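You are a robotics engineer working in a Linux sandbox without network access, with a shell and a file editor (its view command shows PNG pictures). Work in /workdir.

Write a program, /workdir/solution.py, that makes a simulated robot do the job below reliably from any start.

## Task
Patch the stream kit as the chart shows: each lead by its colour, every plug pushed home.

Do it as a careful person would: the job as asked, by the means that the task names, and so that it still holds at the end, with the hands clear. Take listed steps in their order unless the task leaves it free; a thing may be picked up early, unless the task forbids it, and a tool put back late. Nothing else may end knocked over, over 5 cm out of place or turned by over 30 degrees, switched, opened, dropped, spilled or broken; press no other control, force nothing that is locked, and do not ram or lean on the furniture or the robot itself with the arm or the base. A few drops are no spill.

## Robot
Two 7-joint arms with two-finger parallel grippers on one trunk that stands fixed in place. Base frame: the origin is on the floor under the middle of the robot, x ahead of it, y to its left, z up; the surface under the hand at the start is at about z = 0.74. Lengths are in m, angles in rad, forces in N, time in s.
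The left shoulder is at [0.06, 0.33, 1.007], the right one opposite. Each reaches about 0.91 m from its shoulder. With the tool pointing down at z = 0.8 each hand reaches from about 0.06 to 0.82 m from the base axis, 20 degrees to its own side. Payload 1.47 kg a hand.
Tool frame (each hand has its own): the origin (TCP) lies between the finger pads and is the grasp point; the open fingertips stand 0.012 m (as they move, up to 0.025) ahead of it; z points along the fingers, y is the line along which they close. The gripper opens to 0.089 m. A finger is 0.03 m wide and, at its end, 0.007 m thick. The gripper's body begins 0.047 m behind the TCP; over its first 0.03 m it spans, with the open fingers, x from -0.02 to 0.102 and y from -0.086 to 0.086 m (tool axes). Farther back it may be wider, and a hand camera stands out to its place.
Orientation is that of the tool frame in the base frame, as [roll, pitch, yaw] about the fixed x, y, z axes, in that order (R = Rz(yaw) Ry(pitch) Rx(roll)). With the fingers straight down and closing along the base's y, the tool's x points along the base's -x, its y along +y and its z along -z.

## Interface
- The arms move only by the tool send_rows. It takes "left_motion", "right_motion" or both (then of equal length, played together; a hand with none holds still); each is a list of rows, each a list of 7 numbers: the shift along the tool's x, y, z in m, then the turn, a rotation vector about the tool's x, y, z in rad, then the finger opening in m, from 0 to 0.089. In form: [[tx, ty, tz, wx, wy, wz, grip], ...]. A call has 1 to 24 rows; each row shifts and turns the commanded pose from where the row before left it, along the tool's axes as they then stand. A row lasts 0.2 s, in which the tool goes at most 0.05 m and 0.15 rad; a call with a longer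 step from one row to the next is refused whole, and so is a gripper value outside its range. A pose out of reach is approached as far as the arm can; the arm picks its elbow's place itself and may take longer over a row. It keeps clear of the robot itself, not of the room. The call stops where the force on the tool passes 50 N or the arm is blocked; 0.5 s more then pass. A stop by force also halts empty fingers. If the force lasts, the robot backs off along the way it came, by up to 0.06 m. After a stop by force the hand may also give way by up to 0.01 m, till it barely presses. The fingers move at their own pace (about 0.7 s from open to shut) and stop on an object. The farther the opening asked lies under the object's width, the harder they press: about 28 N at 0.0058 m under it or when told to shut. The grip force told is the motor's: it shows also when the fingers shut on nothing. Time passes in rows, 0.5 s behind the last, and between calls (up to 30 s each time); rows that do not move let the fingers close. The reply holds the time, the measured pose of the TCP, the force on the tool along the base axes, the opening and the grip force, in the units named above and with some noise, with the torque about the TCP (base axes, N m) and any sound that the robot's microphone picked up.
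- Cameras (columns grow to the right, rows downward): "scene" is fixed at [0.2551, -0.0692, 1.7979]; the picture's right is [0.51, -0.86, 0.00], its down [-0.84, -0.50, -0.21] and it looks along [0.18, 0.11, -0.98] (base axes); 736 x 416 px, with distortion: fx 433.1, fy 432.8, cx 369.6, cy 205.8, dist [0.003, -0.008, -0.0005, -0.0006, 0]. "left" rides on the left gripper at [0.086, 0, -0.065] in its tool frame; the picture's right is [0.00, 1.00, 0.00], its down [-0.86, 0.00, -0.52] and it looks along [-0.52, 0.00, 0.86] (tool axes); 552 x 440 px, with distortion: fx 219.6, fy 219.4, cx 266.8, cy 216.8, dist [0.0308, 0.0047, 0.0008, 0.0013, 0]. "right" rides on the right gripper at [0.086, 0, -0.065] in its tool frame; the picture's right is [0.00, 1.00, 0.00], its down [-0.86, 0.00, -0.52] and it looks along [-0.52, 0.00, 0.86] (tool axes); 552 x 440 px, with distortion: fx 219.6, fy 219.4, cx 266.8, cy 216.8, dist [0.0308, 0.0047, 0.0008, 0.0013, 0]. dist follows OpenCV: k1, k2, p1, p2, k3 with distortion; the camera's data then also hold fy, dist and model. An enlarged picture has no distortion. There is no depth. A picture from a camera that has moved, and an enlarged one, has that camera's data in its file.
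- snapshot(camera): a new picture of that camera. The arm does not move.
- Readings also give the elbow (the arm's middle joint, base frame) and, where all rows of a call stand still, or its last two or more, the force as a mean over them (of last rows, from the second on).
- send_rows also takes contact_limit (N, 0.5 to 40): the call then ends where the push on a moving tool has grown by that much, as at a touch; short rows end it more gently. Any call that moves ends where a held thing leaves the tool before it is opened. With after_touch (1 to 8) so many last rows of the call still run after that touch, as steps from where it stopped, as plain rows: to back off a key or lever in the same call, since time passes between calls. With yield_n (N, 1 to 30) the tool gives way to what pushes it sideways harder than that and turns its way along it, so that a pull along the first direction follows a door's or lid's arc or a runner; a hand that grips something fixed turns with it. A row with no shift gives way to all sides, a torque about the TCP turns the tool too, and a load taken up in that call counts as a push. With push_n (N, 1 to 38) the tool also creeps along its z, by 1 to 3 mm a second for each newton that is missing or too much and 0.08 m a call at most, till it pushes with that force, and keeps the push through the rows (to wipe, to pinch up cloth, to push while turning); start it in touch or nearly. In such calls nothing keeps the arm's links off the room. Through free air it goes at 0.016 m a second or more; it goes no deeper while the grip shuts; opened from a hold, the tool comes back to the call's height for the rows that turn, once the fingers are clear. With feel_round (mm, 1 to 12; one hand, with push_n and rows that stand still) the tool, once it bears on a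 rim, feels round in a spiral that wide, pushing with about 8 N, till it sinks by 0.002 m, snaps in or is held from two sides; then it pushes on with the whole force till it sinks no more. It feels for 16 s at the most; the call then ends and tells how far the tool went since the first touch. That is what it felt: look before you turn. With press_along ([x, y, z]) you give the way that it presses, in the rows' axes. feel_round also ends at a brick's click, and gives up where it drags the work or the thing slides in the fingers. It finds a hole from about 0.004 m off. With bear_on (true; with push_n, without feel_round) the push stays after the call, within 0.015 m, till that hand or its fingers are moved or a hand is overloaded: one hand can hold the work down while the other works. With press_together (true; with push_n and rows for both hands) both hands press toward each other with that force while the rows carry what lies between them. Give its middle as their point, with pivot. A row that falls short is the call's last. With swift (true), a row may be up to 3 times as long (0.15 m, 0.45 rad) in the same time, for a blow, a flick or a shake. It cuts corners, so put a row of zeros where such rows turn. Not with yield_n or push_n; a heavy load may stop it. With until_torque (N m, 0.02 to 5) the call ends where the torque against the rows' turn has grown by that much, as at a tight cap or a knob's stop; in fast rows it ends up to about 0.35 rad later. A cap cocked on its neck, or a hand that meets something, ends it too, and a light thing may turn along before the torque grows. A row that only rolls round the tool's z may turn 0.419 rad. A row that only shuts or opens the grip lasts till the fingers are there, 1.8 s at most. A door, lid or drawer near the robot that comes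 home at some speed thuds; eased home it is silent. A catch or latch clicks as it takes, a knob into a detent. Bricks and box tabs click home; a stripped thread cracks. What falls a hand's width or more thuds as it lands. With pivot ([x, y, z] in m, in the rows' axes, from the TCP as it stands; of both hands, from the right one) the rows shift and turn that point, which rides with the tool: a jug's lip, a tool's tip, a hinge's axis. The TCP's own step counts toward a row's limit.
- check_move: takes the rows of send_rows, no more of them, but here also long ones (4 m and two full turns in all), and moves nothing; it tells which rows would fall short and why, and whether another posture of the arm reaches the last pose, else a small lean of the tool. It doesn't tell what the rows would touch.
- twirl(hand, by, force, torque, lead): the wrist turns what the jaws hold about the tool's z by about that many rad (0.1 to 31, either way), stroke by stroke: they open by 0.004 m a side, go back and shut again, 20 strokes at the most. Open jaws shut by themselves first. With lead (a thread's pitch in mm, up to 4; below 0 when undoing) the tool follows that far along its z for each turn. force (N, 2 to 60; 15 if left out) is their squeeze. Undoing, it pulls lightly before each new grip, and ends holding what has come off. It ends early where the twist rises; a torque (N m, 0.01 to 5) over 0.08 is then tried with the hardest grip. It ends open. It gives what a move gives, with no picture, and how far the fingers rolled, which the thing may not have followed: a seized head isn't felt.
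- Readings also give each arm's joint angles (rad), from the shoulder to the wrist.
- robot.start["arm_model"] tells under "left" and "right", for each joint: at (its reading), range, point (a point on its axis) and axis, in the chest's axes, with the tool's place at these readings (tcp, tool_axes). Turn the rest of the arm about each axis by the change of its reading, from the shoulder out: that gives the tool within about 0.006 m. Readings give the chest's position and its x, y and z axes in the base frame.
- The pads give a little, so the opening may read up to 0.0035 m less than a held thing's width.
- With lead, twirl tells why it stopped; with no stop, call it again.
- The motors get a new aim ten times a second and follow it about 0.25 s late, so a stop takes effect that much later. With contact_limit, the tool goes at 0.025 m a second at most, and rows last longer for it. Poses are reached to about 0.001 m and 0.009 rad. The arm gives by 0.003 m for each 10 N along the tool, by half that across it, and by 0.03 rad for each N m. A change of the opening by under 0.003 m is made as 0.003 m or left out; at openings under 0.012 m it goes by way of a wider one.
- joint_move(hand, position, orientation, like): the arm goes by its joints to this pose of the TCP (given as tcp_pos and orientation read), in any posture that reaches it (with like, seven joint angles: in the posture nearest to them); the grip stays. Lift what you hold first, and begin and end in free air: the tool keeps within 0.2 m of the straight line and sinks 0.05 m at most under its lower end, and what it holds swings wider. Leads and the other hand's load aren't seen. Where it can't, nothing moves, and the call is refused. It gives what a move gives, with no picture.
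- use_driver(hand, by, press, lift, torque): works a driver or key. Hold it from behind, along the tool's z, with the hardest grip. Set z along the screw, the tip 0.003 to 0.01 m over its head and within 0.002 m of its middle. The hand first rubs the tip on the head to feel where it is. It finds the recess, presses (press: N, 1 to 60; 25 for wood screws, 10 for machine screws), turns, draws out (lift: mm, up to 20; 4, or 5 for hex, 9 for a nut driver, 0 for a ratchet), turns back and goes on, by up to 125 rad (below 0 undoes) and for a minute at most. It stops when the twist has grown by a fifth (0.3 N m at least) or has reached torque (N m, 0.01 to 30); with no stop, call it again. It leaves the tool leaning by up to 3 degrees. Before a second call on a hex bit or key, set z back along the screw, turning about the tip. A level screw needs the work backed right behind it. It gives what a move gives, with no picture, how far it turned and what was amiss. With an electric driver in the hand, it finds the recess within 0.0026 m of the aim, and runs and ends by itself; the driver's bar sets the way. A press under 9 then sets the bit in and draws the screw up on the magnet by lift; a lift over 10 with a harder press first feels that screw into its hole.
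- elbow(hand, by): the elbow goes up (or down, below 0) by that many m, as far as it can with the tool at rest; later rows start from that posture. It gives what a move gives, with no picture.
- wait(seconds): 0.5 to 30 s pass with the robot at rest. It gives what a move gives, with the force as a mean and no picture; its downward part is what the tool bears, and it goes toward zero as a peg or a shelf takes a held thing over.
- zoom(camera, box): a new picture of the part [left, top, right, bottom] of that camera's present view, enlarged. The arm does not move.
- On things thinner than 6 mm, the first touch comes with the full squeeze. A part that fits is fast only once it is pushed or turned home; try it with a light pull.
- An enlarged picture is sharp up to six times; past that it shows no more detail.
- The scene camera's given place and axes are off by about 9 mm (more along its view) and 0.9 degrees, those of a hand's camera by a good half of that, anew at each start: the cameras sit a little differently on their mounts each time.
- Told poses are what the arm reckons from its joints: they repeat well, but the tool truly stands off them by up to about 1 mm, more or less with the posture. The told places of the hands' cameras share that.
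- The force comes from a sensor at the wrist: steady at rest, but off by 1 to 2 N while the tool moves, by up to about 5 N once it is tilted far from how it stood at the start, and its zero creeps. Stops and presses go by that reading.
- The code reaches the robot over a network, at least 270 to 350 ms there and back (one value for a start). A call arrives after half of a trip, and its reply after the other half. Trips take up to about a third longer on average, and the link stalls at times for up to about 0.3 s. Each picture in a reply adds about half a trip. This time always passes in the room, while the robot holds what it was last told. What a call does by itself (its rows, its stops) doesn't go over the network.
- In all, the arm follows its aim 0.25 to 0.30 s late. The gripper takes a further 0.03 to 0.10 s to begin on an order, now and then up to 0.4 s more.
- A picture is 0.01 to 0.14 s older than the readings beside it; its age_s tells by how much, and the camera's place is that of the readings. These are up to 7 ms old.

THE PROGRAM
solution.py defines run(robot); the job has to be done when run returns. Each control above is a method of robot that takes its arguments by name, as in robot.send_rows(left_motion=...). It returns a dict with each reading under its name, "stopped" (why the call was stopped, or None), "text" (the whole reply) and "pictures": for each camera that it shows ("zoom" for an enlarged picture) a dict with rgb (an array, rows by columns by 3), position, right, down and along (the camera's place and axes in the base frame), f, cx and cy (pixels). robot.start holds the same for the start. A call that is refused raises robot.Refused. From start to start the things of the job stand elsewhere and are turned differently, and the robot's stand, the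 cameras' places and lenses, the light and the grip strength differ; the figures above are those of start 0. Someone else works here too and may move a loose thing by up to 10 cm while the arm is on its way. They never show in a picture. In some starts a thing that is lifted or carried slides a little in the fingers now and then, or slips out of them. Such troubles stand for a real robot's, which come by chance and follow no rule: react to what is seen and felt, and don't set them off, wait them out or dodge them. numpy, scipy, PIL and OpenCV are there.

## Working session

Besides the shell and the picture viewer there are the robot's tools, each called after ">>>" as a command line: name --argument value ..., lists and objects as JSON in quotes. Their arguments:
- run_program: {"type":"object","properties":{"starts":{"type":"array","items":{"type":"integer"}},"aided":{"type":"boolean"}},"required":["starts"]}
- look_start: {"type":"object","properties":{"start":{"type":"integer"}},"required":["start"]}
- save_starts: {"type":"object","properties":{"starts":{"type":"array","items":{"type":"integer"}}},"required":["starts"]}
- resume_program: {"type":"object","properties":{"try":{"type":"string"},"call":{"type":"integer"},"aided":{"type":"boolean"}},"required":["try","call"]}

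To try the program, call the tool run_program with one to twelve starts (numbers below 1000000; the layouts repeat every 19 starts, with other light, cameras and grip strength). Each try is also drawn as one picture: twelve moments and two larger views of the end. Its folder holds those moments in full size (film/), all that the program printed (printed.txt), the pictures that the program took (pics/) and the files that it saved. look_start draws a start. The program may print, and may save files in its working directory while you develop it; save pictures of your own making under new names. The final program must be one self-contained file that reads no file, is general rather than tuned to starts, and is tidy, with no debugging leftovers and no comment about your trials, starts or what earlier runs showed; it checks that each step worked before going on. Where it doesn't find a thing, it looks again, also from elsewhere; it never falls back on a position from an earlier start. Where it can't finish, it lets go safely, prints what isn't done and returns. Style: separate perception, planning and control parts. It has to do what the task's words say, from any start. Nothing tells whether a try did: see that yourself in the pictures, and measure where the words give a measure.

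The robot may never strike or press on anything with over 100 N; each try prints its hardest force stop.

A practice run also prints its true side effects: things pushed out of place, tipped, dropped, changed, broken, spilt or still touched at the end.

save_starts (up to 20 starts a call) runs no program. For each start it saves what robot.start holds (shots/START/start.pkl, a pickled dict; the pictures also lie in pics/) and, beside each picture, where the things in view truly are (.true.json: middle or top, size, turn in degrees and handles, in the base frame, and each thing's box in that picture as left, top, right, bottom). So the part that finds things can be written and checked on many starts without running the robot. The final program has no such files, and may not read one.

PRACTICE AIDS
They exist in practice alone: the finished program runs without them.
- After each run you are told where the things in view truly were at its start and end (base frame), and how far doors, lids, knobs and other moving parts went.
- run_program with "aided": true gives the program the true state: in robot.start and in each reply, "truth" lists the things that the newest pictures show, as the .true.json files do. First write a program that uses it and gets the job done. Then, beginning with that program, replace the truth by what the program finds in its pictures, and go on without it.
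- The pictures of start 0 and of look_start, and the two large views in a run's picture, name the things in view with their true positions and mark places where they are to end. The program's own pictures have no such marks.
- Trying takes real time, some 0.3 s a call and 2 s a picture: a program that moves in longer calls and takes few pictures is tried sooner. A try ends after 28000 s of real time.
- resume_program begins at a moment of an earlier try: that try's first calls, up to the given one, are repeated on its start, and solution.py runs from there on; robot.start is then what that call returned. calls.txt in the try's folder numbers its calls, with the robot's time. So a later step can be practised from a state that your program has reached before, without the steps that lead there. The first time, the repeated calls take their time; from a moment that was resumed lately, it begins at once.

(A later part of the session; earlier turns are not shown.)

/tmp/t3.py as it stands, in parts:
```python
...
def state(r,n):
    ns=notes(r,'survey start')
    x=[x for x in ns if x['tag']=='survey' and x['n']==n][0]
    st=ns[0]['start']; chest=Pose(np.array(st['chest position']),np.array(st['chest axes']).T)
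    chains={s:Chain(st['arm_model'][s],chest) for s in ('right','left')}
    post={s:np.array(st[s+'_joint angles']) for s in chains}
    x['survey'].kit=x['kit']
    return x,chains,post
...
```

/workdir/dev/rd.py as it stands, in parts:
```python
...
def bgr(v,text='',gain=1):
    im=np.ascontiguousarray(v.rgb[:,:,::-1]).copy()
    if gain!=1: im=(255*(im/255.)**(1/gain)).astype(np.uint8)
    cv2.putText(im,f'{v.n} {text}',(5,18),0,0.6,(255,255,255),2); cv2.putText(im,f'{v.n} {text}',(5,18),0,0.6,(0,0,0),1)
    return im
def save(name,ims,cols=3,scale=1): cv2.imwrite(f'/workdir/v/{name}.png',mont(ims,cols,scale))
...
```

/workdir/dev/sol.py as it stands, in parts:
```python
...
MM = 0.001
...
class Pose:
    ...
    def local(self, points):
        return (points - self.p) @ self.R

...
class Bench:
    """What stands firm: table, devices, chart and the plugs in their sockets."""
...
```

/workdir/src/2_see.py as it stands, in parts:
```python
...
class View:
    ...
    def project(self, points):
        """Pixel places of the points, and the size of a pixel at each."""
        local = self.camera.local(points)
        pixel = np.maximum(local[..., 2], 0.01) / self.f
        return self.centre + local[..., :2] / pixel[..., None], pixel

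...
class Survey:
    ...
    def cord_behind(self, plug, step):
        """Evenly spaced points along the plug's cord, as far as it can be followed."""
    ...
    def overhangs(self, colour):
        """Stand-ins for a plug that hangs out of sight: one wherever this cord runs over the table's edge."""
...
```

View /workdir/v/a.png

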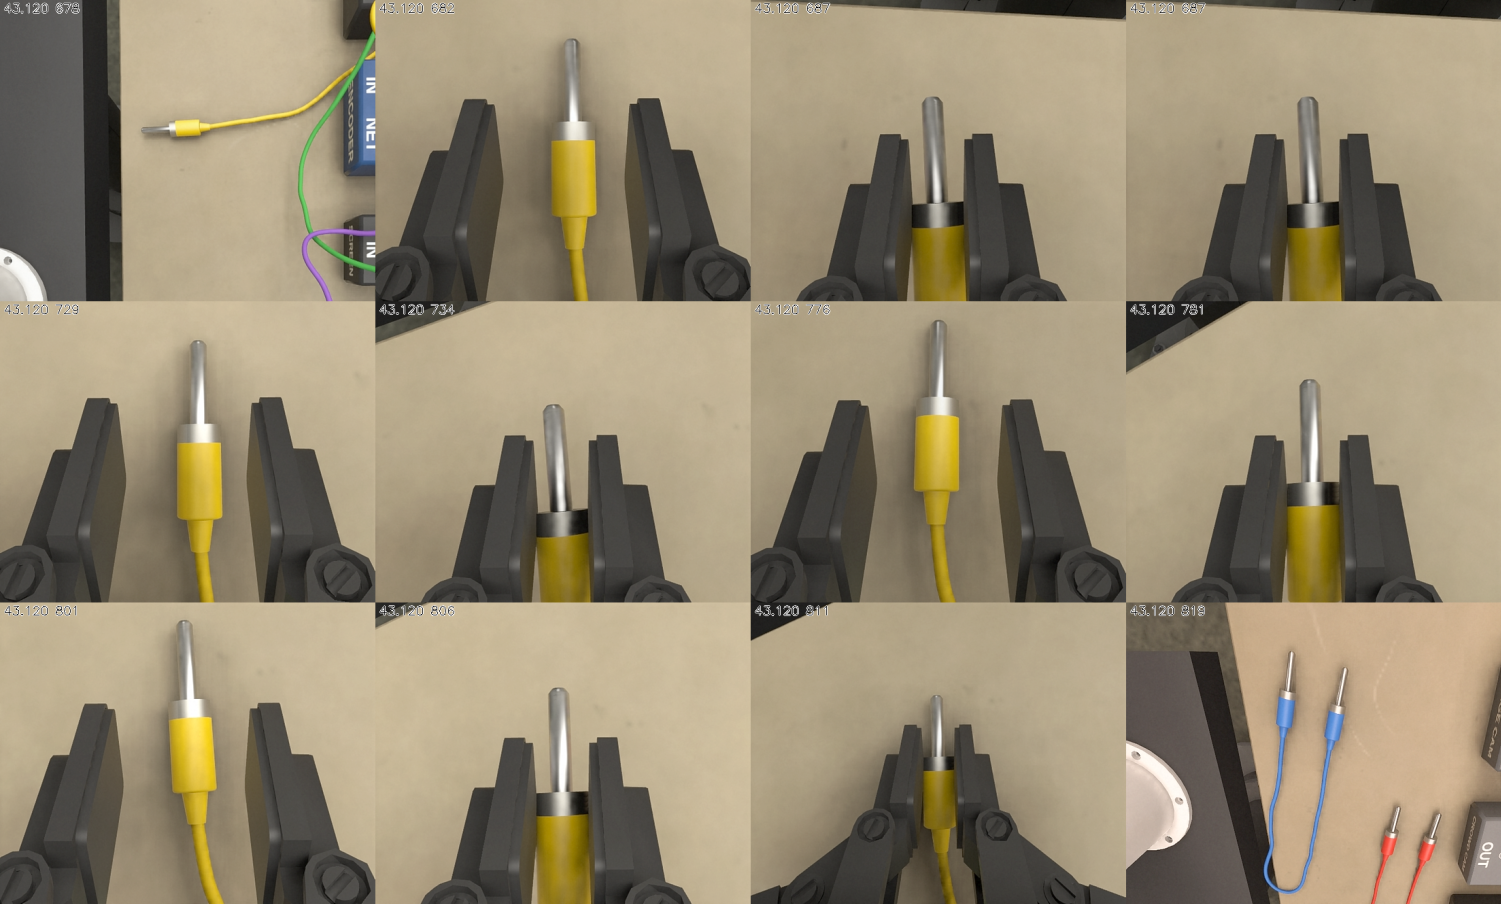

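```bash
cd /workdir && awk '{n=substr($0,2,4)+0} n>=875 && n<=886' runs/043_start113/dbg.txt | cut -c1-170;  awk '{n=substr($0,2,4)+0} n>=578 && n<=588' runs/043_start120/dbg.txt | cut -c1-170; cat > /tmp/t7.py <<'E'
exec(open('/tmp/t3.py').read().split("for r,n in")[0])
ims=[]
for r,n,c in (('43.113',875,'blue'),('43.120',578,'yellow')):
    x,chains,post=state(r,n); sv=x['survey']; bench=Bench(x['kit'],x['filled'])
    e=sv.overhangs(c)[0]; cd=sv.cord_behind(e,8*MM); print(x['kit'].local(cd[:8])/MM)
    for v in sv.views:
        im=bgr(v)
        for u in v.project(sv.cords[c])[0]: cv2.circle(im,tuple(u.astype(int)),0,(255,255,255),-1)
        for u in v.project(cd)[0]: cv2.circle(im,tuple(u.astype(int)),3,(0,255,0),1)
        ims.append(im)
save('a',ims,3,0.9)
E
python3 /tmp/t7.py
```

```text
[875 1846.3] SURVEY [0.324  0.1229 0.7501] [('red', [0.41, 0.228, 0.748], 112, 0, 0.9)]
[875 1846.3] HAUL [(array([0.2416, 0.1489, 0.7436]), array([-0.8946,  0.4469,  0.    ]))]
[875 1846.3] PLAN left lay [0.2309 0.1543 0.7436] width 0.0046 slack 0.116 open 0.025 angle 90 cost 1.04 4.24 [-0.36 -1.11  0.91  2.65  0.8   1.44  2.67] [0.3743 0.0343 0
[876 1852.5]          . joint r [0.3205, -0.5593, 1.0802] F [0.3, 0.9, 0.2] w 0.0187 q [-0.27, -0.48, -0.35, 2.14, -0.16, 1.46, -2.13] 
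[877 1855.3]          . joint l [0.2629, 0.1389, 0.9262] F [-0.1, 0.4, -0.1] w 0.0296 q [-0.39, -1.14, 0.92, 2.65, 0.82, 1.46, 2.66] 
[879 1862.2]          . send_ l [0.2636, 0.1378, 0.802] F [0.0, 0.3, -0.1] w 0.0247 q [-0.5, -1.23, 1.39, 2.79, 1.28, 1.32, 2.51] 
[880 1863.4]          . send_ l [0.2638, 0.1379, 0.7994] F [0.0, 0.3, -0.1] w 0.0247 q [-0.5, -1.23, 1.4, 2.79, 1.29, 1.31, 2.51] ["left hand out of reach, approached as 
[881 1864.4]          . send_ l [0.2638, 0.1379, 0.7994] F [0.0, 0.3, -0.1] w 0.0247 q [-0.5, -1.23, 1.4, 2.79, 1.29, 1.31, 2.51] ["left hand out of reach, approached as 
[882 1866.1]          . send_ l [0.2638, 0.1378, 0.7994] F [0.1, 0.2, -0.1] w 0.0 q [-0.5, -1.23, 1.4, 2.79, 1.29, 1.31, 2.51] ["left hand out of reach, approached as far
[883 1867.5]          . send_ l [0.2638, 0.1378, 0.7994] F [0.0, 0.3, 0.0] w 0.0 q [-0.5, -1.23, 1.4, 2.79, 1.29, 1.31, 2.51] 
[884 1869.3]          . send_ l [0.2638, 0.1379, 0.7994] F [0.0, 0.3, -0.1] w 0.0247 q [-0.5, -1.23, 1.4, 2.79, 1.29, 1.31, 2.51] 
[885 1876.3]          . send_ l [0.2634, 0.1384, 0.9499] F [0.0, 0.3, -0.2] w 0.0247 q [-0.49, -1.24, 0.9, 2.59, 0.83, 1.61, 2.58] 
[886 1876.3]       covered [0. 0.]
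[886 1876.3] SETBACK the fingers did not close on the plug
[886 1876.3] ===== CROWD CAM OUT
[578 1207.6] SURVEY [ 0.2711 -0.1448  0.7501] []
[578 1207.6] HAUL [(array([ 0.1914, -0.1187,  0.7436]), array([-0.9976, -0.0691,  0.    ]))]
[578 1207.6] PLAN right lay [ 0.1795 -0.1195  0.7436] width 0.0046 slack 0.116 open 0.025 angle -90 cost 1.04 4.43 [-0.01 -1.04  0.81  2.71  0.69  1.35  0.18] [ 0.3242 -0
[579 1213.4]          . joint r [0.2176, -0.1171, 0.9256] F [0.8, 0.7, -0.3] w 0.0197 q [-0.03, -1.05, 0.82, 2.71, 0.7, 1.36, 0.17] 
[581 1220.1]          . send_ r [0.2161, -0.117, 0.8015] F [0.7, 0.7, -0.1] w 0.0248 q [0.0, -0.68, 1.12, 2.9, 0.9, 0.81, 0.19] 
[582 1222.3]          . send_ r [0.2174, -0.1173, 0.7818] F [0.7, 0.7, -0.6] w 0.0248 q [0.01, -0.5, 1.13, 2.92, 0.83, 0.63, 0.25] 
[583 1224.3]          . send_ r [0.2174, -0.1167, 0.766] F [0.7, 0.4, -0.6] w 0.0248 q [0.01, -0.35, 1.12, 2.93, 0.73, 0.48, 0.31] 
[584 1225.6]          . send_ r [0.2176, -0.1167, 0.7661] F [1.1, 0.6, -0.4] w 0.0082 q [0.01, -0.35, 1.12, 2.93, 0.73, 0.48, 0.32] 
[585 1227.0]          . send_ r [0.2176, -0.1167, 0.7661] F [0.7, 0.5, -1.0] w 0.0082 q [0.01, -0.35, 1.12, 2.93, 0.73, 0.48, 0.32] 
[586 1228.5]          . send_ r [0.2176, -0.1167, 0.7661] F [0.9, 0.6, -0.8] w 0.0245 q [0.01, -0.35, 1.12, 2.93, 0.73, 0.48, 0.32] 
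[587 1236.9]          . send_ r [0.2173, -0.1171, 0.9492] F [0.4, 0.5, -0.6] w 0.0245 q [0.17, -0.92, 0.63, 2.68, 0.51, 1.31, 0.33] 
[588 1236.9]       covered [0. 0.]
[588 1236.9] SETBACK the fingers did not close on the plug
[588 1236.9] ===== SWITCHER PGM
[[-261.781   222.1672  -41.5   ]
 [-255.6456  219.3706  -37.1947]
 [-248.9666  215.9809  -34.3839]
 [-242.248   212.2066  -32.2355]
 [-235.3982  208.3646  -30.7128]
 [-228.497   204.7535  -28.8871]
 [-221.4417  201.2087  -27.5993]
 [-214.3406  197.8246  -26.1426]]
[[-260.7108    9.934   -41.5   ]
 [-252.7215   10.1476  -41.8537]
 [-244.8212   10.9786  -40.9074]
 [-236.8888   12.0024  -40.7385]
 [-228.9353   12.8637  -40.7498]
 [-221.0017   13.8872  -40.6524]
 [-213.0433   14.697   -40.7441]
 [-205.1639   14.9766  -39.3888]]
```

View /workdir/v/a.png

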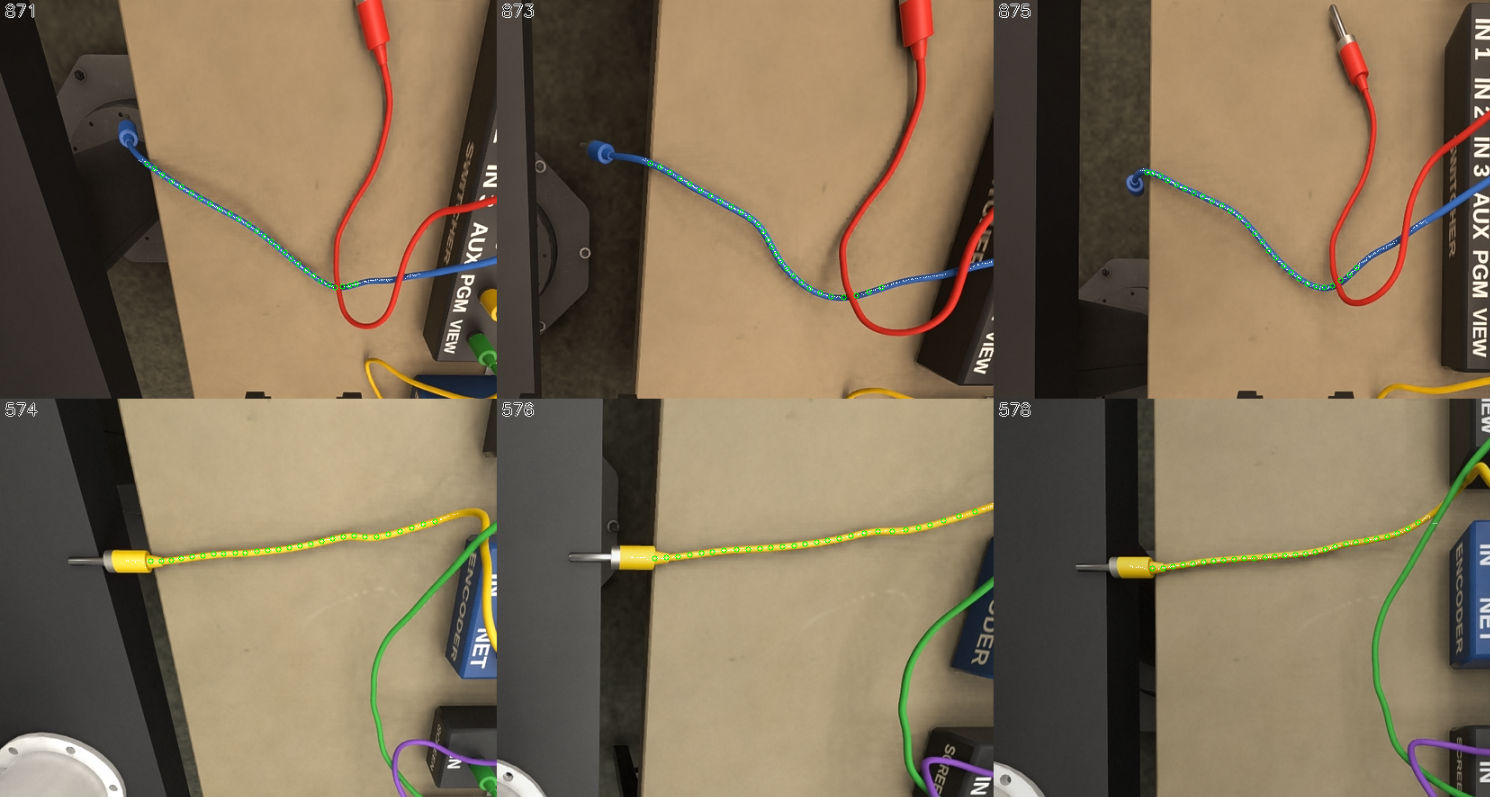

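```bash
cd /workdir && ls && ls dev src && wc -l src/*.py && cat dev/build.sh && cat dev/sub.py
```

```text
dev
pics
runs
shots
solution.py
src
src_v1
src_v2
src_v3
src_v4
src_v5
src_v6
start0
v
dev:
__pycache__
base.py
body_hang.py
build.sh
caldata.py
calres.py
caltruth0.pkl
caltruth1.pkl
dbg.py
edge.py
exp.sh
final_025.py
final_040.py
geo1.py
geo2.py
geo3.py
geo4.py
held.py
heldcheck.py
heldstat.py
kin2.py
log.sh
mont.py
pic.py
plan.py
probes.py
purple.py
rd.py
recal.py
resume_head.py
seats.py
show.py
sock.py
sockeval.py
sockeval2.py
socktest.py
sol.py
state_306.pkl
stops.py
sub.py
t1.py
widths.py
wrench.py

src:
1_head.py
2_see.py
3_hold.py
4_plan.py
5_ctrl.py
  229 src/1_head.py
  423 src/2_see.py
  114 src/3_hold.py
  510 src/4_plan.py
  724 src/5_ctrl.py
 2000 total
#!/bin/bash
cd /workdir
if [ "$1" = final ]; then cat src/[1-9]_*.py | grep -v '#D$' > solution.py; else cat src/[1-9]_*.py > solution.py; fi
cat src/[1-9]_*.py > dev/sol.py
python3 -c "import ast;ast.parse(open('/workdir/solution.py').read())" && wc -l solution.py
def sub(path, old, new):
    s=open(path).read()
    assert s.count(old)==1,(path,old,s.count(old))
    open(path,'w').write(s.replace(old,new))
def between(path, first, last, new):
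    """replace from `first` up to (not including) `last`"""
    s=open(path).read()
    assert s.count(first)==1,(first,s.count(first))
    i=s.index(first); j=s.index(last,i+1) if last else len(s)
    open(path,'w').write(s[:i]+new+s[j:])
A,S,H,P,C=[f'/workdir/src/{n}.py' for n in ('1_head','2_see','3_hold','4_plan','5_ctrl')]
```

```bash
cd /workdir && cat src/1_head.py
```

```text
"""Patch the stream kit: each lead goes into the two sockets that the chart names for its colour.

The hand cameras find the kit and are calibrated on its sockets. The sockets are then served from
right to left, so that the hand never leans over a finished plug and no finished cord spans a free
socket. A plug is taken from behind with the hand slanting down, turned upright, measured in the
fingers, felt into its socket and pushed home.
"""
from dataclasses import dataclass, replace
from functools import cached_property
from itertools import islice, product

import cv2
import numpy as np
from scipy.optimize import least_squares
from scipy.spatial.transform import Rotation
import sys; sys.path.insert(0, '/workdir/dev'); from dbg import Proxy, note, say  #D

# ======================================================================================
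# The job, and the shapes of the kit, the plugs and the hand
# ======================================================================================

MM = 0.001
DEG = np.pi / 180
UP = np.array([0.0, 0.0, 1.0])

PATCH_CHART = {
    "red": ("STAGE CAM OUT", "SWITCHER IN 2"),
    "blue": ("CROWD CAM OUT", "SWITCHER IN 3"),
    "yellow": ("SWITCHER PGM", "ENCODER IN"),
    "green": ("SWITCHER VIEW", "SCREEN IN"),
    "purple": ("ENCODER NET", "MODEM NET"),
}

# Kit frame, in mm: origin in the mouth of ENCODER IN, x to the back, y along the row, z up.
SOCKET_Y = {
    "MODEM NET": -257, "SCREEN IN": -147, "ENCODER NET": -44, "ENCODER IN": 0,
    "SWITCHER VIEW": 98, "SWITCHER PGM": 138, "SWITCHER AUX": 178, "SWITCHER IN 3": 218,
    "SWITCHER IN 2": 258, "SWITCHER IN 1": 298, "CROWD CAM OUT": 413, "STAGE CAM OUT": 543,
}
ON_WHITE_CASE = {"MODEM NET"}
TABLE_HEIGHT = 0.74
TABLE_EDGE = -261 * MM
DEVICE_HEIGHT = 45 * MM
ENCODER = (-30, 80, -69, 25, -45, 0)
KIT_SOLIDS = [  # x from, to, y from, to, z from, to
    (-30, 80, -290, -224, -45, 0), (-30, 80, -181, -114, -45, 0), ENCODER,
    (-30, 80, 70, 326, -45, 0), (-30, 80, 370, 457, -45, 0), (-30, 80, 501, 588, -45, 0),
    (64, 77, -206, -90, 0, 92),
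    *[(65, 73, y - 4, y + 4, 0, 70) for y in (-277, -237, 383, 444, 514, 575)],
]
CHART_FOOT, CHART_LEAN, CHART_TOP = 85 * MM, 0.3, 225 * MM

# The table's colour, and in the same light each lead's hue range (degrees) and least saturation.
TABLE_RGB = np.array([158, 142, 109])
COLOURS = {"red": (-14, 20, 0.52), "yellow": (36, 66, 0.64), "green": (84, 150, 0.38),
           "blue": (192, 238, 0.36), "purple": (250, 312, 0.24)}

GRIP_RADIUS = 7.5 * MM
GRIP_LENGTH = 30 * MM
BOOT_LENGTH = 10 * MM
PINCH = 7 * MM  # where along a plug the pads hold it
CORD_RADIUS = 2.3 * MM
CORD_LENGTH = 0.42
NOSE = (8.0, 11.7)  # the sides of a keyed plug's nose, in mm


@dataclass(frozen=True)
class Shape:
    """A kind of plug. Lengths are counted from the rear shoulder of its grip."""
    keyed: bool
    coloured: float
    length: float
    end_width: float


JACK = Shape(keyed=False, coloured=24 * MM, length=60 * MM, end_width=6.35 * MM)
NET = Shape(keyed=True, coloured=30 * MM, length=43 * MM, end_width=np.mean(NOSE) * MM)

FINGER_HEEL = np.array([-15, 0, 24.5]) * MM  # the fingertip's corner away from the camera


def shape_for(socket):
    return NET if socket.endswith("NET") else JACK


def shape_of(colour):
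    return shape_for(PATCH_CHART[colour][0])


def hand_boxes(opening):
    """The hand as boxes in the tool frame, mirrored in y. The first two are the finger."""
    g = opening / MM / 2
    return np.array([
        (-15, 15, g, g + 7, -14, 24.5), (-9, 9, g, g + 12, -30, 18.5),
        (-12, 12, g, g + 24, -46, -22), (-8, 8, 0, 54 + 0.8 * g, -62, -38),
        (-31, 31, 0, 54, -90, -46), (-38, 38, 0, 54, -150, -90), (-55, 0, 0, 20, -127, -80),
        (73, 100, 0, 17, -100, -66), (90, 116, 0, 17, -105, -80), (0, 80, 0, 12, -140, -90),
        (-48, 48, 0, 48, -290, -150)]) * MM


# ======================================================================================
# Geometry
# ======================================================================================

def unit(v):
    return v / np.linalg.norm(v, axis=-1, keepdims=True)


def level(azimuth):
    """The level unit vector with this azimuth."""
    return np.array([np.cos(azimuth), np.sin(azimuth), 0.0])


def azimuth_of(v):
    return np.arctan2(v[1], v[0])


def turn(vector):
    return Rotation.from_rotvec(vector).as_matrix()


def turn_between(a, b):
    """The rotation vector from axes a to axes b, in the axes a."""
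    return Rotation.from_matrix(a.T @ b).as_rotvec()


def tool_axes(heading, lean):
    """Fingers down and the camera toward the azimuth heading, then leant to the camera's side."""
    x = np.cos(lean) * level(heading) - np.sin(lean) * UP
    z = -np.sin(lean) * level(heading) - np.cos(lean) * UP
    return np.column_stack([x, np.cross(z, x), z])


def box_corners(boxes):
    return np.array([corner for b in boxes for corner in product(b[0:2], b[2:4], b[4:6])])


def box_distance(points, boxes):
    """Signed distance of each point from the nearest of the boxes."""
    out = np.maximum(boxes[:, 0::2] - points[:, None], points[:, None] - boxes[:, 1::2])
    return (np.linalg.norm(np.maximum(out, 0), axis=2) + np.minimum(out.max(2), 0)).min(1)


@dataclass(frozen=True)
class Pose:
    p: np.ndarray
    R: np.ndarray

    def place(self, local):
        return self.p + local @ self.R.T

    def local(self, points):
        return (points - self.p) @ self.R

    def shifted(self, by):
        return Pose(self.p + by, self.R)

    def toward(self, other, share):
        return Pose(self.p + share * (other.p - self.p), self.R @ turn(share * turn_between(self.R, other.R)))

    def way_to(self, other, step, angle):
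        """Evenly spaced poses up to and including the other."""
        n = 1 + int(max(np.linalg.norm(other.p - self.p) / step,
                        np.linalg.norm(turn_between(self.R, other.R)) / angle))
        return [self.toward(other, (i + 1) / n) for i in range(n)]


class Kit(Pose):
    """Where the row of devices stands."""

    @property
    def table(self):
        return self.p[2] - DEVICE_HEIGHT

    @property
    def yaw(self):
        return azimuth_of(self.R[:, 0])

    def from_edge(self, points):
        """How far the points lie behind the table's front edge."""
        return self.local(points)[..., 0] - TABLE_EDGE

    def socket(self, name):
        return self.place(np.array([0, SOCKET_Y[name] * MM, 0]))


@dataclass(frozen=True, eq=False)
class Plug:
    """A plug by the middle of its rear shoulder and the direction in which it points."""
    colour: str
    rear: np.ndarray
    axis: np.ndarray
    score: float = 1.0

    @property
    def shape(self):
        return shape_of(self.colour)

    @property
    def middle(self):
        return self.at(self.shape.coloured / 2)

    @property
    def tip(self):
        return self.at(self.shape.length)

    def at(self, s):
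        return self.rear + np.multiply.outer(s, self.axis)

    def distance(self, points, start, end):
        """How far the points are from this stretch of the plug's axis."""
        return np.linalg.norm(points - self.at(np.clip((points - self.rear) @ self.axis, start, end)), axis=-1)

    def pivoted(self, rotation, s):
        """The plug turned by this rotation vector about the point s along it."""
        axis = turn(rotation) @ self.axis
        return replace(self, rear=self.at(s) - s * axis, axis=axis)

    def centred(self):
        """A plug that is given in the tool frame, set midway between the fingers."""
        axis = unit(self.axis * [1, 0, 1])
        return Plug(self.colour, self.at(PINCH) * [1, 0, 1] - PINCH * axis, axis)

    def seen_from(self, pose):
        return replace(self, rear=pose.local(self.rear), axis=self.axis @ pose.R)
    def carried_by(self, pose):  #D
        return replace(self, rear=pose.place(self.rear), axis=pose.R @ self.axis)  #D
```

```bash
cd /workdir && sed -n 1,380p src/2_see.py
```

```text
# ======================================================================================
# Perception
# ======================================================================================

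def camera_pose(picture):
    return Pose(np.array(picture["position"]), np.column_stack([picture[k] for k in ("right", "down", "along")]))


def corrected(camera, correction):
    return Pose(camera.place(correction[:3]), camera.R @ turn(correction[3:]))


def pick_up(image, uv, outside=0.0):
    """The image's values at these pixel places, for any shape of array."""
    flat = uv.reshape(-1, 2).astype(np.float32)
    grid = np.resize(flat, (len(flat) // 1000 + 1, 1000, 2))
    values = cv2.remap(image, grid, None, cv2.INTER_LINEAR, borderValue=(outside,) * 3)
    return values.reshape(-1, *image.shape[2:])[:len(flat)].reshape(uv.shape[:-1] + image.shape[2:])


def white_balance(picture):
    """Gains that take the colour cast out of a camera's pictures; the brighter half of this one is mostly table."""
    pixels = picture["rgb"][:len(picture["rgb"]) // 2].reshape(-1, 3) + 1.0
    pixels = pixels[pixels.sum(1) >= np.median(pixels.sum(1))]
    gains = np.clip(unit(TABLE_RGB) / np.median(unit(pixels), 0), 0.85, 1.18)
    return gains / gains.min()


class View:
    """A picture without distortion, with the place of its camera."""

    def __init__(self, picture, correction, gains):
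        self.rgb = np.ascontiguousarray(picture["rgb"])
        self.told = camera_pose(picture)
        self.camera = corrected(self.told, correction)
        self.f = picture["f"]
        self.centre = np.array([picture["cx"], picture["cy"]])
        self.gains = gains
        self._insides = {}

    def project(self, points):
        """Pixel places of the points, and the size of a pixel at each."""
        local = self.camera.local(points)
        pixel = np.maximum(local[..., 2], 0.01) / self.f
        return self.centre + local[..., :2] / pixel[..., None], pixel

    def shows(self, points, border=0):
        uv = self.project(points)[0]
        return np.all((uv > border) & (uv < np.array(self.rgb.shape[1::-1]) - 1 - border), axis=-1)

    def onto(self, uv, z):
        """Where the rays through these pixels reach the height z."""
        rays = np.concatenate([(uv - self.centre) / self.f, np.ones_like(uv[..., :1])], -1) @ self.camera.R.T
        return self.camera.p + rays * ((z - self.camera.p[2]) / np.minimum(rays[..., 2], -0.01))[..., None]

    @cached_property
    def hsv(self):
        balanced = np.minimum(self.rgb * self.gains, 255).astype(np.float32)
        return cv2.split(cv2.cvtColor(cv2.GaussianBlur(balanced, (0, 0), 0.7), cv2.COLOR_RGB2HSV))

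    def mask(self, colour, paler=0.0):
        hue, saturation, value = self.hsv
        low, high, least = COLOURS[colour]
        tinted = (hue - low) % 360 < high - low
        plain = (tinted & (saturation > least - paler) & (saturation * value > 18)).astype(np.uint8)
        window = np.ones((int(self.f / 60) * 2 + 1,) * 2, np.uint8)
        gleam = tinted & (value > 0.95 * cv2.dilate(value * plain, window))
        return plain | (cv2.morphologyEx(plain, cv2.MORPH_CLOSE, window) & gleam)

    def inside(self, colour, kit):
        """For each pixel, how many pixels deep it lies in a lead of this colour (below 0 outside).

        Other cords that lie across it are seen through. The encoder is as blue as the blue lead,
        and is blanked out where the kit is given.
        """
        key = colour, colour == "blue" and kit is not None
        if key not in self._insides:
            mask = self.mask(colour)
            others = cv2.dilate(sum(self.mask(other) for other in COLOURS if other != colour), np.ones((5, 5)))
            window = cv2.getStructuringElement(cv2.MORPH_ELLIPSE, (int(self.f / 55) * 2 + 1,) * 2)
            mask = mask | (cv2.morphologyEx(mask, cv2.MORPH_CLOSE, window) & (others > 0))
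            if key[1]:
                case = kit.place(box_corners([(np.array(ENCODER) + [-3, 3] * 3) * MM]))
                if self.camera.local(case)[:, 2].min() > 0.02:
                    cv2.fillConvexPoly(mask, cv2.convexHull(self.project(case)[0].astype(np.int32)), 0)
            within, without = (np.minimum(cv2.distanceTransform(m, cv2.DIST_L2, 5), 200) for m in (mask, 1 - mask))
            self._insides[key] = within - without + 0.5 - mask
        return self._insides[key]

    def depth_in(self, colour, kit, points):
        """How deep, in metres, each point appears to lie in a lead of this colour."""
        uv, pixel = self.project(points)
        return pick_up(self.inside(colour, kit), uv, outside=-10) * pixel


# ---- The kit ----

HEIGHT_WEIGHT = 3  # how much the table's given height counts, beside one sighting of a socket


def rim_outline(shape):
    """Points on the rim of a socket, and the outward normals there."""
    if not shape.keyed:
        normals = np.array([level(a)[:2] for a in np.arange(0, 360, 15) * DEG])
        return 4.15 * MM * normals, normals
    sides = [((s, t), (s, 0)) for s in (-1, 1) for t in np.linspace(-0.8, 0.8, 7)]
    sides += [((t, s), (0, s)) for s in (-1, 1) for t in np.linspace(-0.8, 0.8, 5)]
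    points, normals = np.array(sides).transpose(1, 0, 2)
    return points * [5.1 * MM, 6.9 * MM], normals


def find_socket(view, name, guess, reach):
    """The socket's mouth at the height of the guess, or None.

    Its rim is brighter than a dark case, or else than the hole, and all is plain within and around it.
    """
    if not view.shows(guess, border=12):
        return None
    cell = 0.15 * MM
    n, pad = int(reach / cell), int(12 * MM / cell)
    offsets = np.arange(-n - pad, n + pad + 1) * cell
    ground = guess + np.stack(np.meshgrid(offsets, offsets, [0.0], indexing="ij"), -1)[:, :, 0]
    grey = np.log(view.rgb.mean(2, dtype=np.float32) + 20)
    patch = cv2.remap(grey, view.project(ground)[0].astype(np.float32), None, cv2.INTER_CUBIC,
                      borderMode=cv2.BORDER_REPLICATE)
    patch = cv2.GaussianBlur(patch, (0, 0), 1.0)

    def moved(by):
        return cv2.getRectSubPix(patch, (2 * n + 1,) * 2, tuple(map(float, n + pad + by[::-1] / cell)))

    points, normals = rim_outline(shape_for(name))
    match = 0
    for point, normal in zip(points, normals):
        core, inner, on, outer, near, far = (moved(point + out * MM * normal) for out in (-2, -0.8, 0, 0.8, 1.6, 3.5))
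        if name in ON_WHITE_CASE:
            outer = inner
        rim = np.tanh((on - outer) / 0.06) + np.tanh((on - inner) / 0.1) / 2 + (on - (outer + inner) / 2) / 2
        match += (rim - np.tanh(np.abs(far - near) / 0.2) - np.tanh(np.abs(core - inner) / 0.6)) / len(points)
    i, j = np.unravel_index(match.argmax(), match.shape)
    say('      socket', name, round(float(match[i, j]), 2), (np.array([i, j]) - n) * cell / MM)  #D
    if match[i, j] < 0.6 or min(i, j) < 2 or max(i, j) > 2 * n - 2:
        return None
    peak = [i + summit(*match[i - 1:i + 2, j]), j + summit(*match[i, j - 1:j + 2]), n]
    return guess + (np.array(peak) - n) * cell


def summit(before, top, after):
    """Where, between its neighbours, the parabola through three values peaks."""
    return 0.5 * (before - after) / np.minimum(before - 2 * top + after, -1e-9)


def encoder_guesses(view, top):
    """Rough places of ENCODER IN, from blue patches of about the encoder's size, the likeliest first."""
    cell = 2 * MM
    offsets = np.arange(-0.4, 0.4, cell)
    ground = np.stack(np.meshgrid(view.camera.p[0] + offsets, view.camera.p[1] + offsets, [top],
                                  indexing="ij"), -1)[:, :, 0]
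    blue = pick_up(view.mask("blue", paler=0.12), view.project(ground)[0])
    blue = cv2.morphologyEx(blue, cv2.MORPH_OPEN, np.ones((4, 4), np.uint8))
    blue = cv2.morphologyEx(blue, cv2.MORPH_CLOSE, np.ones((15, 15), np.uint8))
    blue = cv2.morphologyEx(blue, cv2.MORPH_OPEN, np.ones((21, 21), np.uint8))
    count, labels = cv2.connectedComponents(blue)
    patches = sorted((ground[labels == i] for i in range(1, count)), key=len, reverse=True)
    middle = np.array(ENCODER).reshape(3, 2).mean(1) * [MM, MM, 0]
    return [patch.mean(0) - middle for patch in patches if len(patch) * cell ** 2 < 0.025]


def adjust(sightings, kit):
    """The kit's place and the camera's correction that best explain the (view, socket, spot) sightings."""
    rays = [unit(view.camera.local(spot)) for view, _, spot in sightings]

    def unpack(x):
        return Kit(kit.p + x[:3], kit.R @ turn(x[3] * UP)), x[4:]

    def misses(x):
        trial, correction = unpack(x)
        off = [np.cross(corrected(view.told, correction).local(trial.socket(name)), ray)
               for (view, name, _), ray in zip(sightings, rays)]
        return np.concatenate([*off, 0.03 * x, [HEIGHT_WEIGHT * (trial.table - TABLE_HEIGHT)]]) / MM

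    return unpack(least_squares(misses, np.zeros(10), loss="soft_l1", f_scale=0.3, x_scale=MM).x)


def pinpoint(views, name, guess):
    """The socket's mouth where the rays from these views meet, drawn a little toward the guess."""
    weight, total = np.eye(3), guess
    for view in views:
        spot = find_socket(view, name, guess, 4 * MM)
        if spot is not None:
            ray = unit(spot - view.camera.p)
            across = 30 * (np.eye(3) - np.outer(ray, ray))
            weight, total = weight + across, total + across @ spot
    return np.linalg.solve(weight, total)


# ---- Leads ----

def in_work_zone(kit, points):
    """Whether a lead can be there: before or on the devices, not in them and not behind them."""
    local = kit.local(points)
    near = (local[:, 0] > -0.40) & (local[:, 0] < 0.045) & (local[:, 1] > -0.55) & (local[:, 1] < 0.95)
    return near & (box_distance(local, np.array(KIT_SOLIDS) * MM) > 0)


def from_posts(kit, filled, points):
    """How far the points are from the plugs that stand in these sockets."""
    posts = [Plug("", kit.socket(name), UP).distance(points, 0, 45 * MM) for name in filled]
    return np.min(posts + [np.ones(points.shape[:-1])], 0)


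def spine_pixels(view, colour, kit):
    """Pixels along the middle of everything of this colour, with their depth inside it."""
    inside = view.inside(colour, kit)
    rows, columns = np.nonzero((inside > 0.9) & (inside > cv2.dilate(inside, np.ones((3, 3))) - 0.45))
    return np.column_stack([columns, rows]).astype(float), inside[rows, columns]


def thick_spots(view, colour, kit, filled):
    """Rough places of this colour's loose plugs from one view, as though they lay on the table."""
    uv, depth = spine_pixels(view, colour, kit)
    points = view.onto(uv, kit.table + GRIP_RADIUS)
    radii = depth * view.project(points)[1]
    local = kit.local(points)
    keep = (radii > 4.3 * MM) & (radii < 16 * MM) & (local[:, 0] < 0.055) & (local[:, 0] > -0.45)
    keep &= from_posts(kit, filled, view.onto(uv, kit.p[2] + 20 * MM)) > 16 * MM
    return spread(points[keep], radii[keep], 25 * MM)


def spread(points, merits, apart):
    """The best points that keep this far from each other."""
    kept = []
    for point in points[np.argsort(-merits)]:
        if all(np.linalg.norm(point - other) > apart for other in kept):
            kept.append(point)
    return kept


def trace(views, colour, kit):
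    """Points on this colour's lead, with its radius there, where the views agree on the height."""
    heights = np.r_[np.arange(2, 30, 1.5), np.arange(30, 210, 2.0)] * MM
    found = []
    for view in views:
        uv, depth = spine_pixels(view, colour, kit)
        every = max(2, len(uv) // 600)
        uv, depth = uv[::every], depth[::every]
        if not len(uv):
            continue
        points = view.onto(uv[:, None], kit.table + heights)
        radii = depth[:, None] * view.project(points)[1]
        votes = [np.clip(other.depth_in(colour, kit, points) / radii + 0.3, 0, 1.3)
                 for other in views if other is not view]
        needed = np.where((heights < 14 * MM) | (len(views) < 3), 0.95, 1.6)
        merit = np.where(sum(votes) > needed, sum(votes) - 2 * heights, 0)
        rows, best = np.arange(len(uv)), merit.argmax(1)
        found.append(np.column_stack([points[rows, best], radii[rows, best]])[merit[rows, best] > 0])
    found = np.concatenate(found + [np.zeros((0, 4))])
    found = found[in_work_zone(kit, found[:, :3]) & (found[:, 3] > 1 * MM) & (found[:, 3] < 16 * MM)]
    return found[:, :3], found[:, 3]


def plug_stencil(shape):
    """Places (along, across, toward the camera) with weights: above 0 where the plug shows its colour."""
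    end = shape.coloured / MM
    wide = 10.3 if shape.keyed else 9.0
    stations = np.linspace(3, end - 3, 5)
    groups = [
        (0.30, [(s, side, 4.5) for s in stations for side in (-6, 6)]),
        (0.10, [(s, side, 6.5) for s in (2.5, end / 2, end - 1.5) for side in (-3, 3)]),
        (0.12, [(s, 0, 0) for s in (-4, -7, -10, -14)]),
        (-0.22, [(s, side, 0) for s in stations for side in (-wide, wide)]),
        (-0.08, [(-4.5, side, 0) for side in (-7, 7)]),
        (-0.08, [(end + 2, side, 6.5) for side in (-3, 3)]),
        (-0.10, [(end + s, 0, 3) for s in (5, 8, 12)])]
    places = np.array([place for _, group in groups for place in group]) * MM
    return places, np.array([weight / len(group) for weight, group in groups for _ in group])


def plug_match(view, colour, kit, rears, axes):
    """How well a plug at each of these poses explains the view, from -1 to 1."""
    places, weights = plug_stencil(shape_of(colour))
    across = unit(np.cross(axes, view.camera.p - rears))
    frames = np.stack([axes, across, np.cross(across, axes)], 1)
    return np.tanh(view.depth_in(colour, kit, rears[:, None] + places @ frames) / (1.0 * MM)) @ weights


def climb(merit, start, spreads, rounds=9):
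    """The arguments near the start with the highest merit, by ever narrower random sampling."""
    random = np.random.default_rng(0)
    best, cover = np.array(start, float), np.diag(np.square(spreads))
    for _ in range(rounds):
        trials = random.multivariate_normal(best, cover, 240)
        elite = trials[np.argsort(-merit(trials))[:24]]
        cover = 0.3 * cover + 0.7 * (elite - best).T @ (elite - best) / len(elite)
        best = elite.mean(0)
    return best, merit(best[None])[0]


def fit_plug(views, kit, guess, shift, rise, swing):
    """The plug near the guess that suits the views best; it may shift, rise and swing by about so much."""
    half = guess.shape.coloured / 2
    across = unit(np.cross(UP + [1e-3, 0, 0], guess.axis))
    swings = np.array([across, np.cross(guess.axis, across)])

    def poses(x):
        axes = unit(guess.axis + x[:, 3:] @ swings)
        return guess.middle + x[:, :3] - half * axes, axes

    def merit(x):
        rears, axes = poses(x)
        lowest = rears[:, 2] + np.minimum(axes[:, 2] * GRIP_LENGTH, 0) - GRIP_RADIUS * np.hypot(*axes.T[:2])
        sunk = np.maximum(kit.table - 0.5 * MM - lowest, 0) / (20 * MM)
        return np.mean([plug_match(view, guess.colour, kit, rears, axes) for view in views], 0) - sunk

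    best, score = climb(merit, np.zeros(5), [shift, shift, rise, swing, swing * rise / shift])
    rears, axes = poses(best[None])
    return Plug(guess.colour, rears[0], axes[0], score)


def settled(views, kit, plug):
    """The plug lying flat on the table, if that suits the views as well."""
    axis, middle = level(azimuth_of(plug.axis)), plug.middle * [1, 1, 0] + (kit.table + GRIP_RADIUS) * UP
    flat = fit_plug(views, kit, Plug(plug.colour, middle - axis * plug.shape.coloured / 2, axis), 1 * MM, 0, 0.03)
    return flat if flat.score > plug.score - 0.012 else plug


def find_plugs(views, colour, kit, points, radii):
    """The plugs of one colour, grown from the thick places of its traced lead."""
    half = shape_of(colour).coloured / 2
    axes = np.array([np.cos(e) * level(a) + np.sin(e) * UP
                     for e in np.array([0, -25, 25, -55, 55, -80, 80]) * DEG for a in np.arange(0, 360, 10) * DEG])
    axes, behind = np.tile(axes, (5, 1)), np.repeat(half + np.linspace(-7, 7, 5) * MM, len(axes))
    thick = radii > 4.3 * MM
    fits = []
    for seed in spread(points[thick], np.minimum(radii[thick], 7 * MM) - 0.05 * points[thick, 2], 9 * MM)[:14]:
        if any(plug.score > 0.65 and plug.distance(seed, 0, 2 * half) < 6 * MM for plug in fits):
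            continue
        rears = seed - behind[:, None] * axes
        best = np.argmax(sum(plug_match(view, colour, kit, rears, axes) for view in views))
        forward = Plug(colour, rears[best], axes[best])
        backward = Plug(colour, forward.at(2 * half), -forward.axis)
        fits += [fit_plug(views, kit, guess, 3 * MM, 3 * MM, 0.15) for guess in (forward, backward)]
    plugs = []
    for plug in sorted(fits, key=lambda fit: -fit.score):
        if plug.score > 0.4 and all(other.distance(plug.middle, 0, 2 * half) > 11 * MM for other in plugs):
            plugs.append(plug)
    return [settled(views, kit, plug) for plug in plugs[:2]]


def bridged(cord, plug):
    """The cord's points, with the gap filled in where it runs along or under this plug, which hides it."""
    s = (cord - plug.rear) @ plug.axis
    beside = (plug.distance(cord, -np.inf, np.inf) < 14 * MM) & (s > -BOOT_LENGTH) & (s < GRIP_LENGTH + 10 * MM)
    near = cord[beside][np.argsort(s[beside])]
    gaps = [(a, b) for a, b in zip(near, near[1:]) if (b - a) @ plug.axis > 10 * MM]
    return np.concatenate([cord, *(np.linspace(a, b, int(np.linalg.norm(b - a) / (1.5 * MM))) for a, b in gaps)])


class Survey:
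    """The loose plugs and the cords that some views of one place show."""

    def __init__(self, views, kit, filled):
        self.views, self.kit = views, kit
        self.plugs, self.cords = [], {}
        for colour in COLOURS:
            points, radii = trace(views, colour, kit)
            free = from_posts(kit, filled, points) > 14 * MM
            for plug in find_plugs(views, colour, kit, points[free], radii[free]):
                if from_posts(kit, filled, plug.middle) > 14 * MM and kit.from_edge(plug.middle) > -5 * MM:
                    self.plugs.append(plug)
                    points = points[plug.distance(points, -8 * MM, GRIP_LENGTH) > 10 * MM]
            self.cords[colour] = points[np.unique(np.round(points / (2 * MM)), axis=0, return_index=True)[1]]
        for colour, plug in product(COLOURS, self.plugs):
            if colour != plug.colour:
                self.cords[colour] = bridged(self.cords[colour], plug)

    def cord_behind(self, plug, step):
        """Evenly spaced points along the plug's cord, as far as it can be followed."""
        cord, path, course = self.cords[plug.colour], [plug.at(-BOOT_LENGTH)], -plug.axis
        while len(path) * step < CORD_LENGTH / 2:
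            offsets = cord - path[-1]
```

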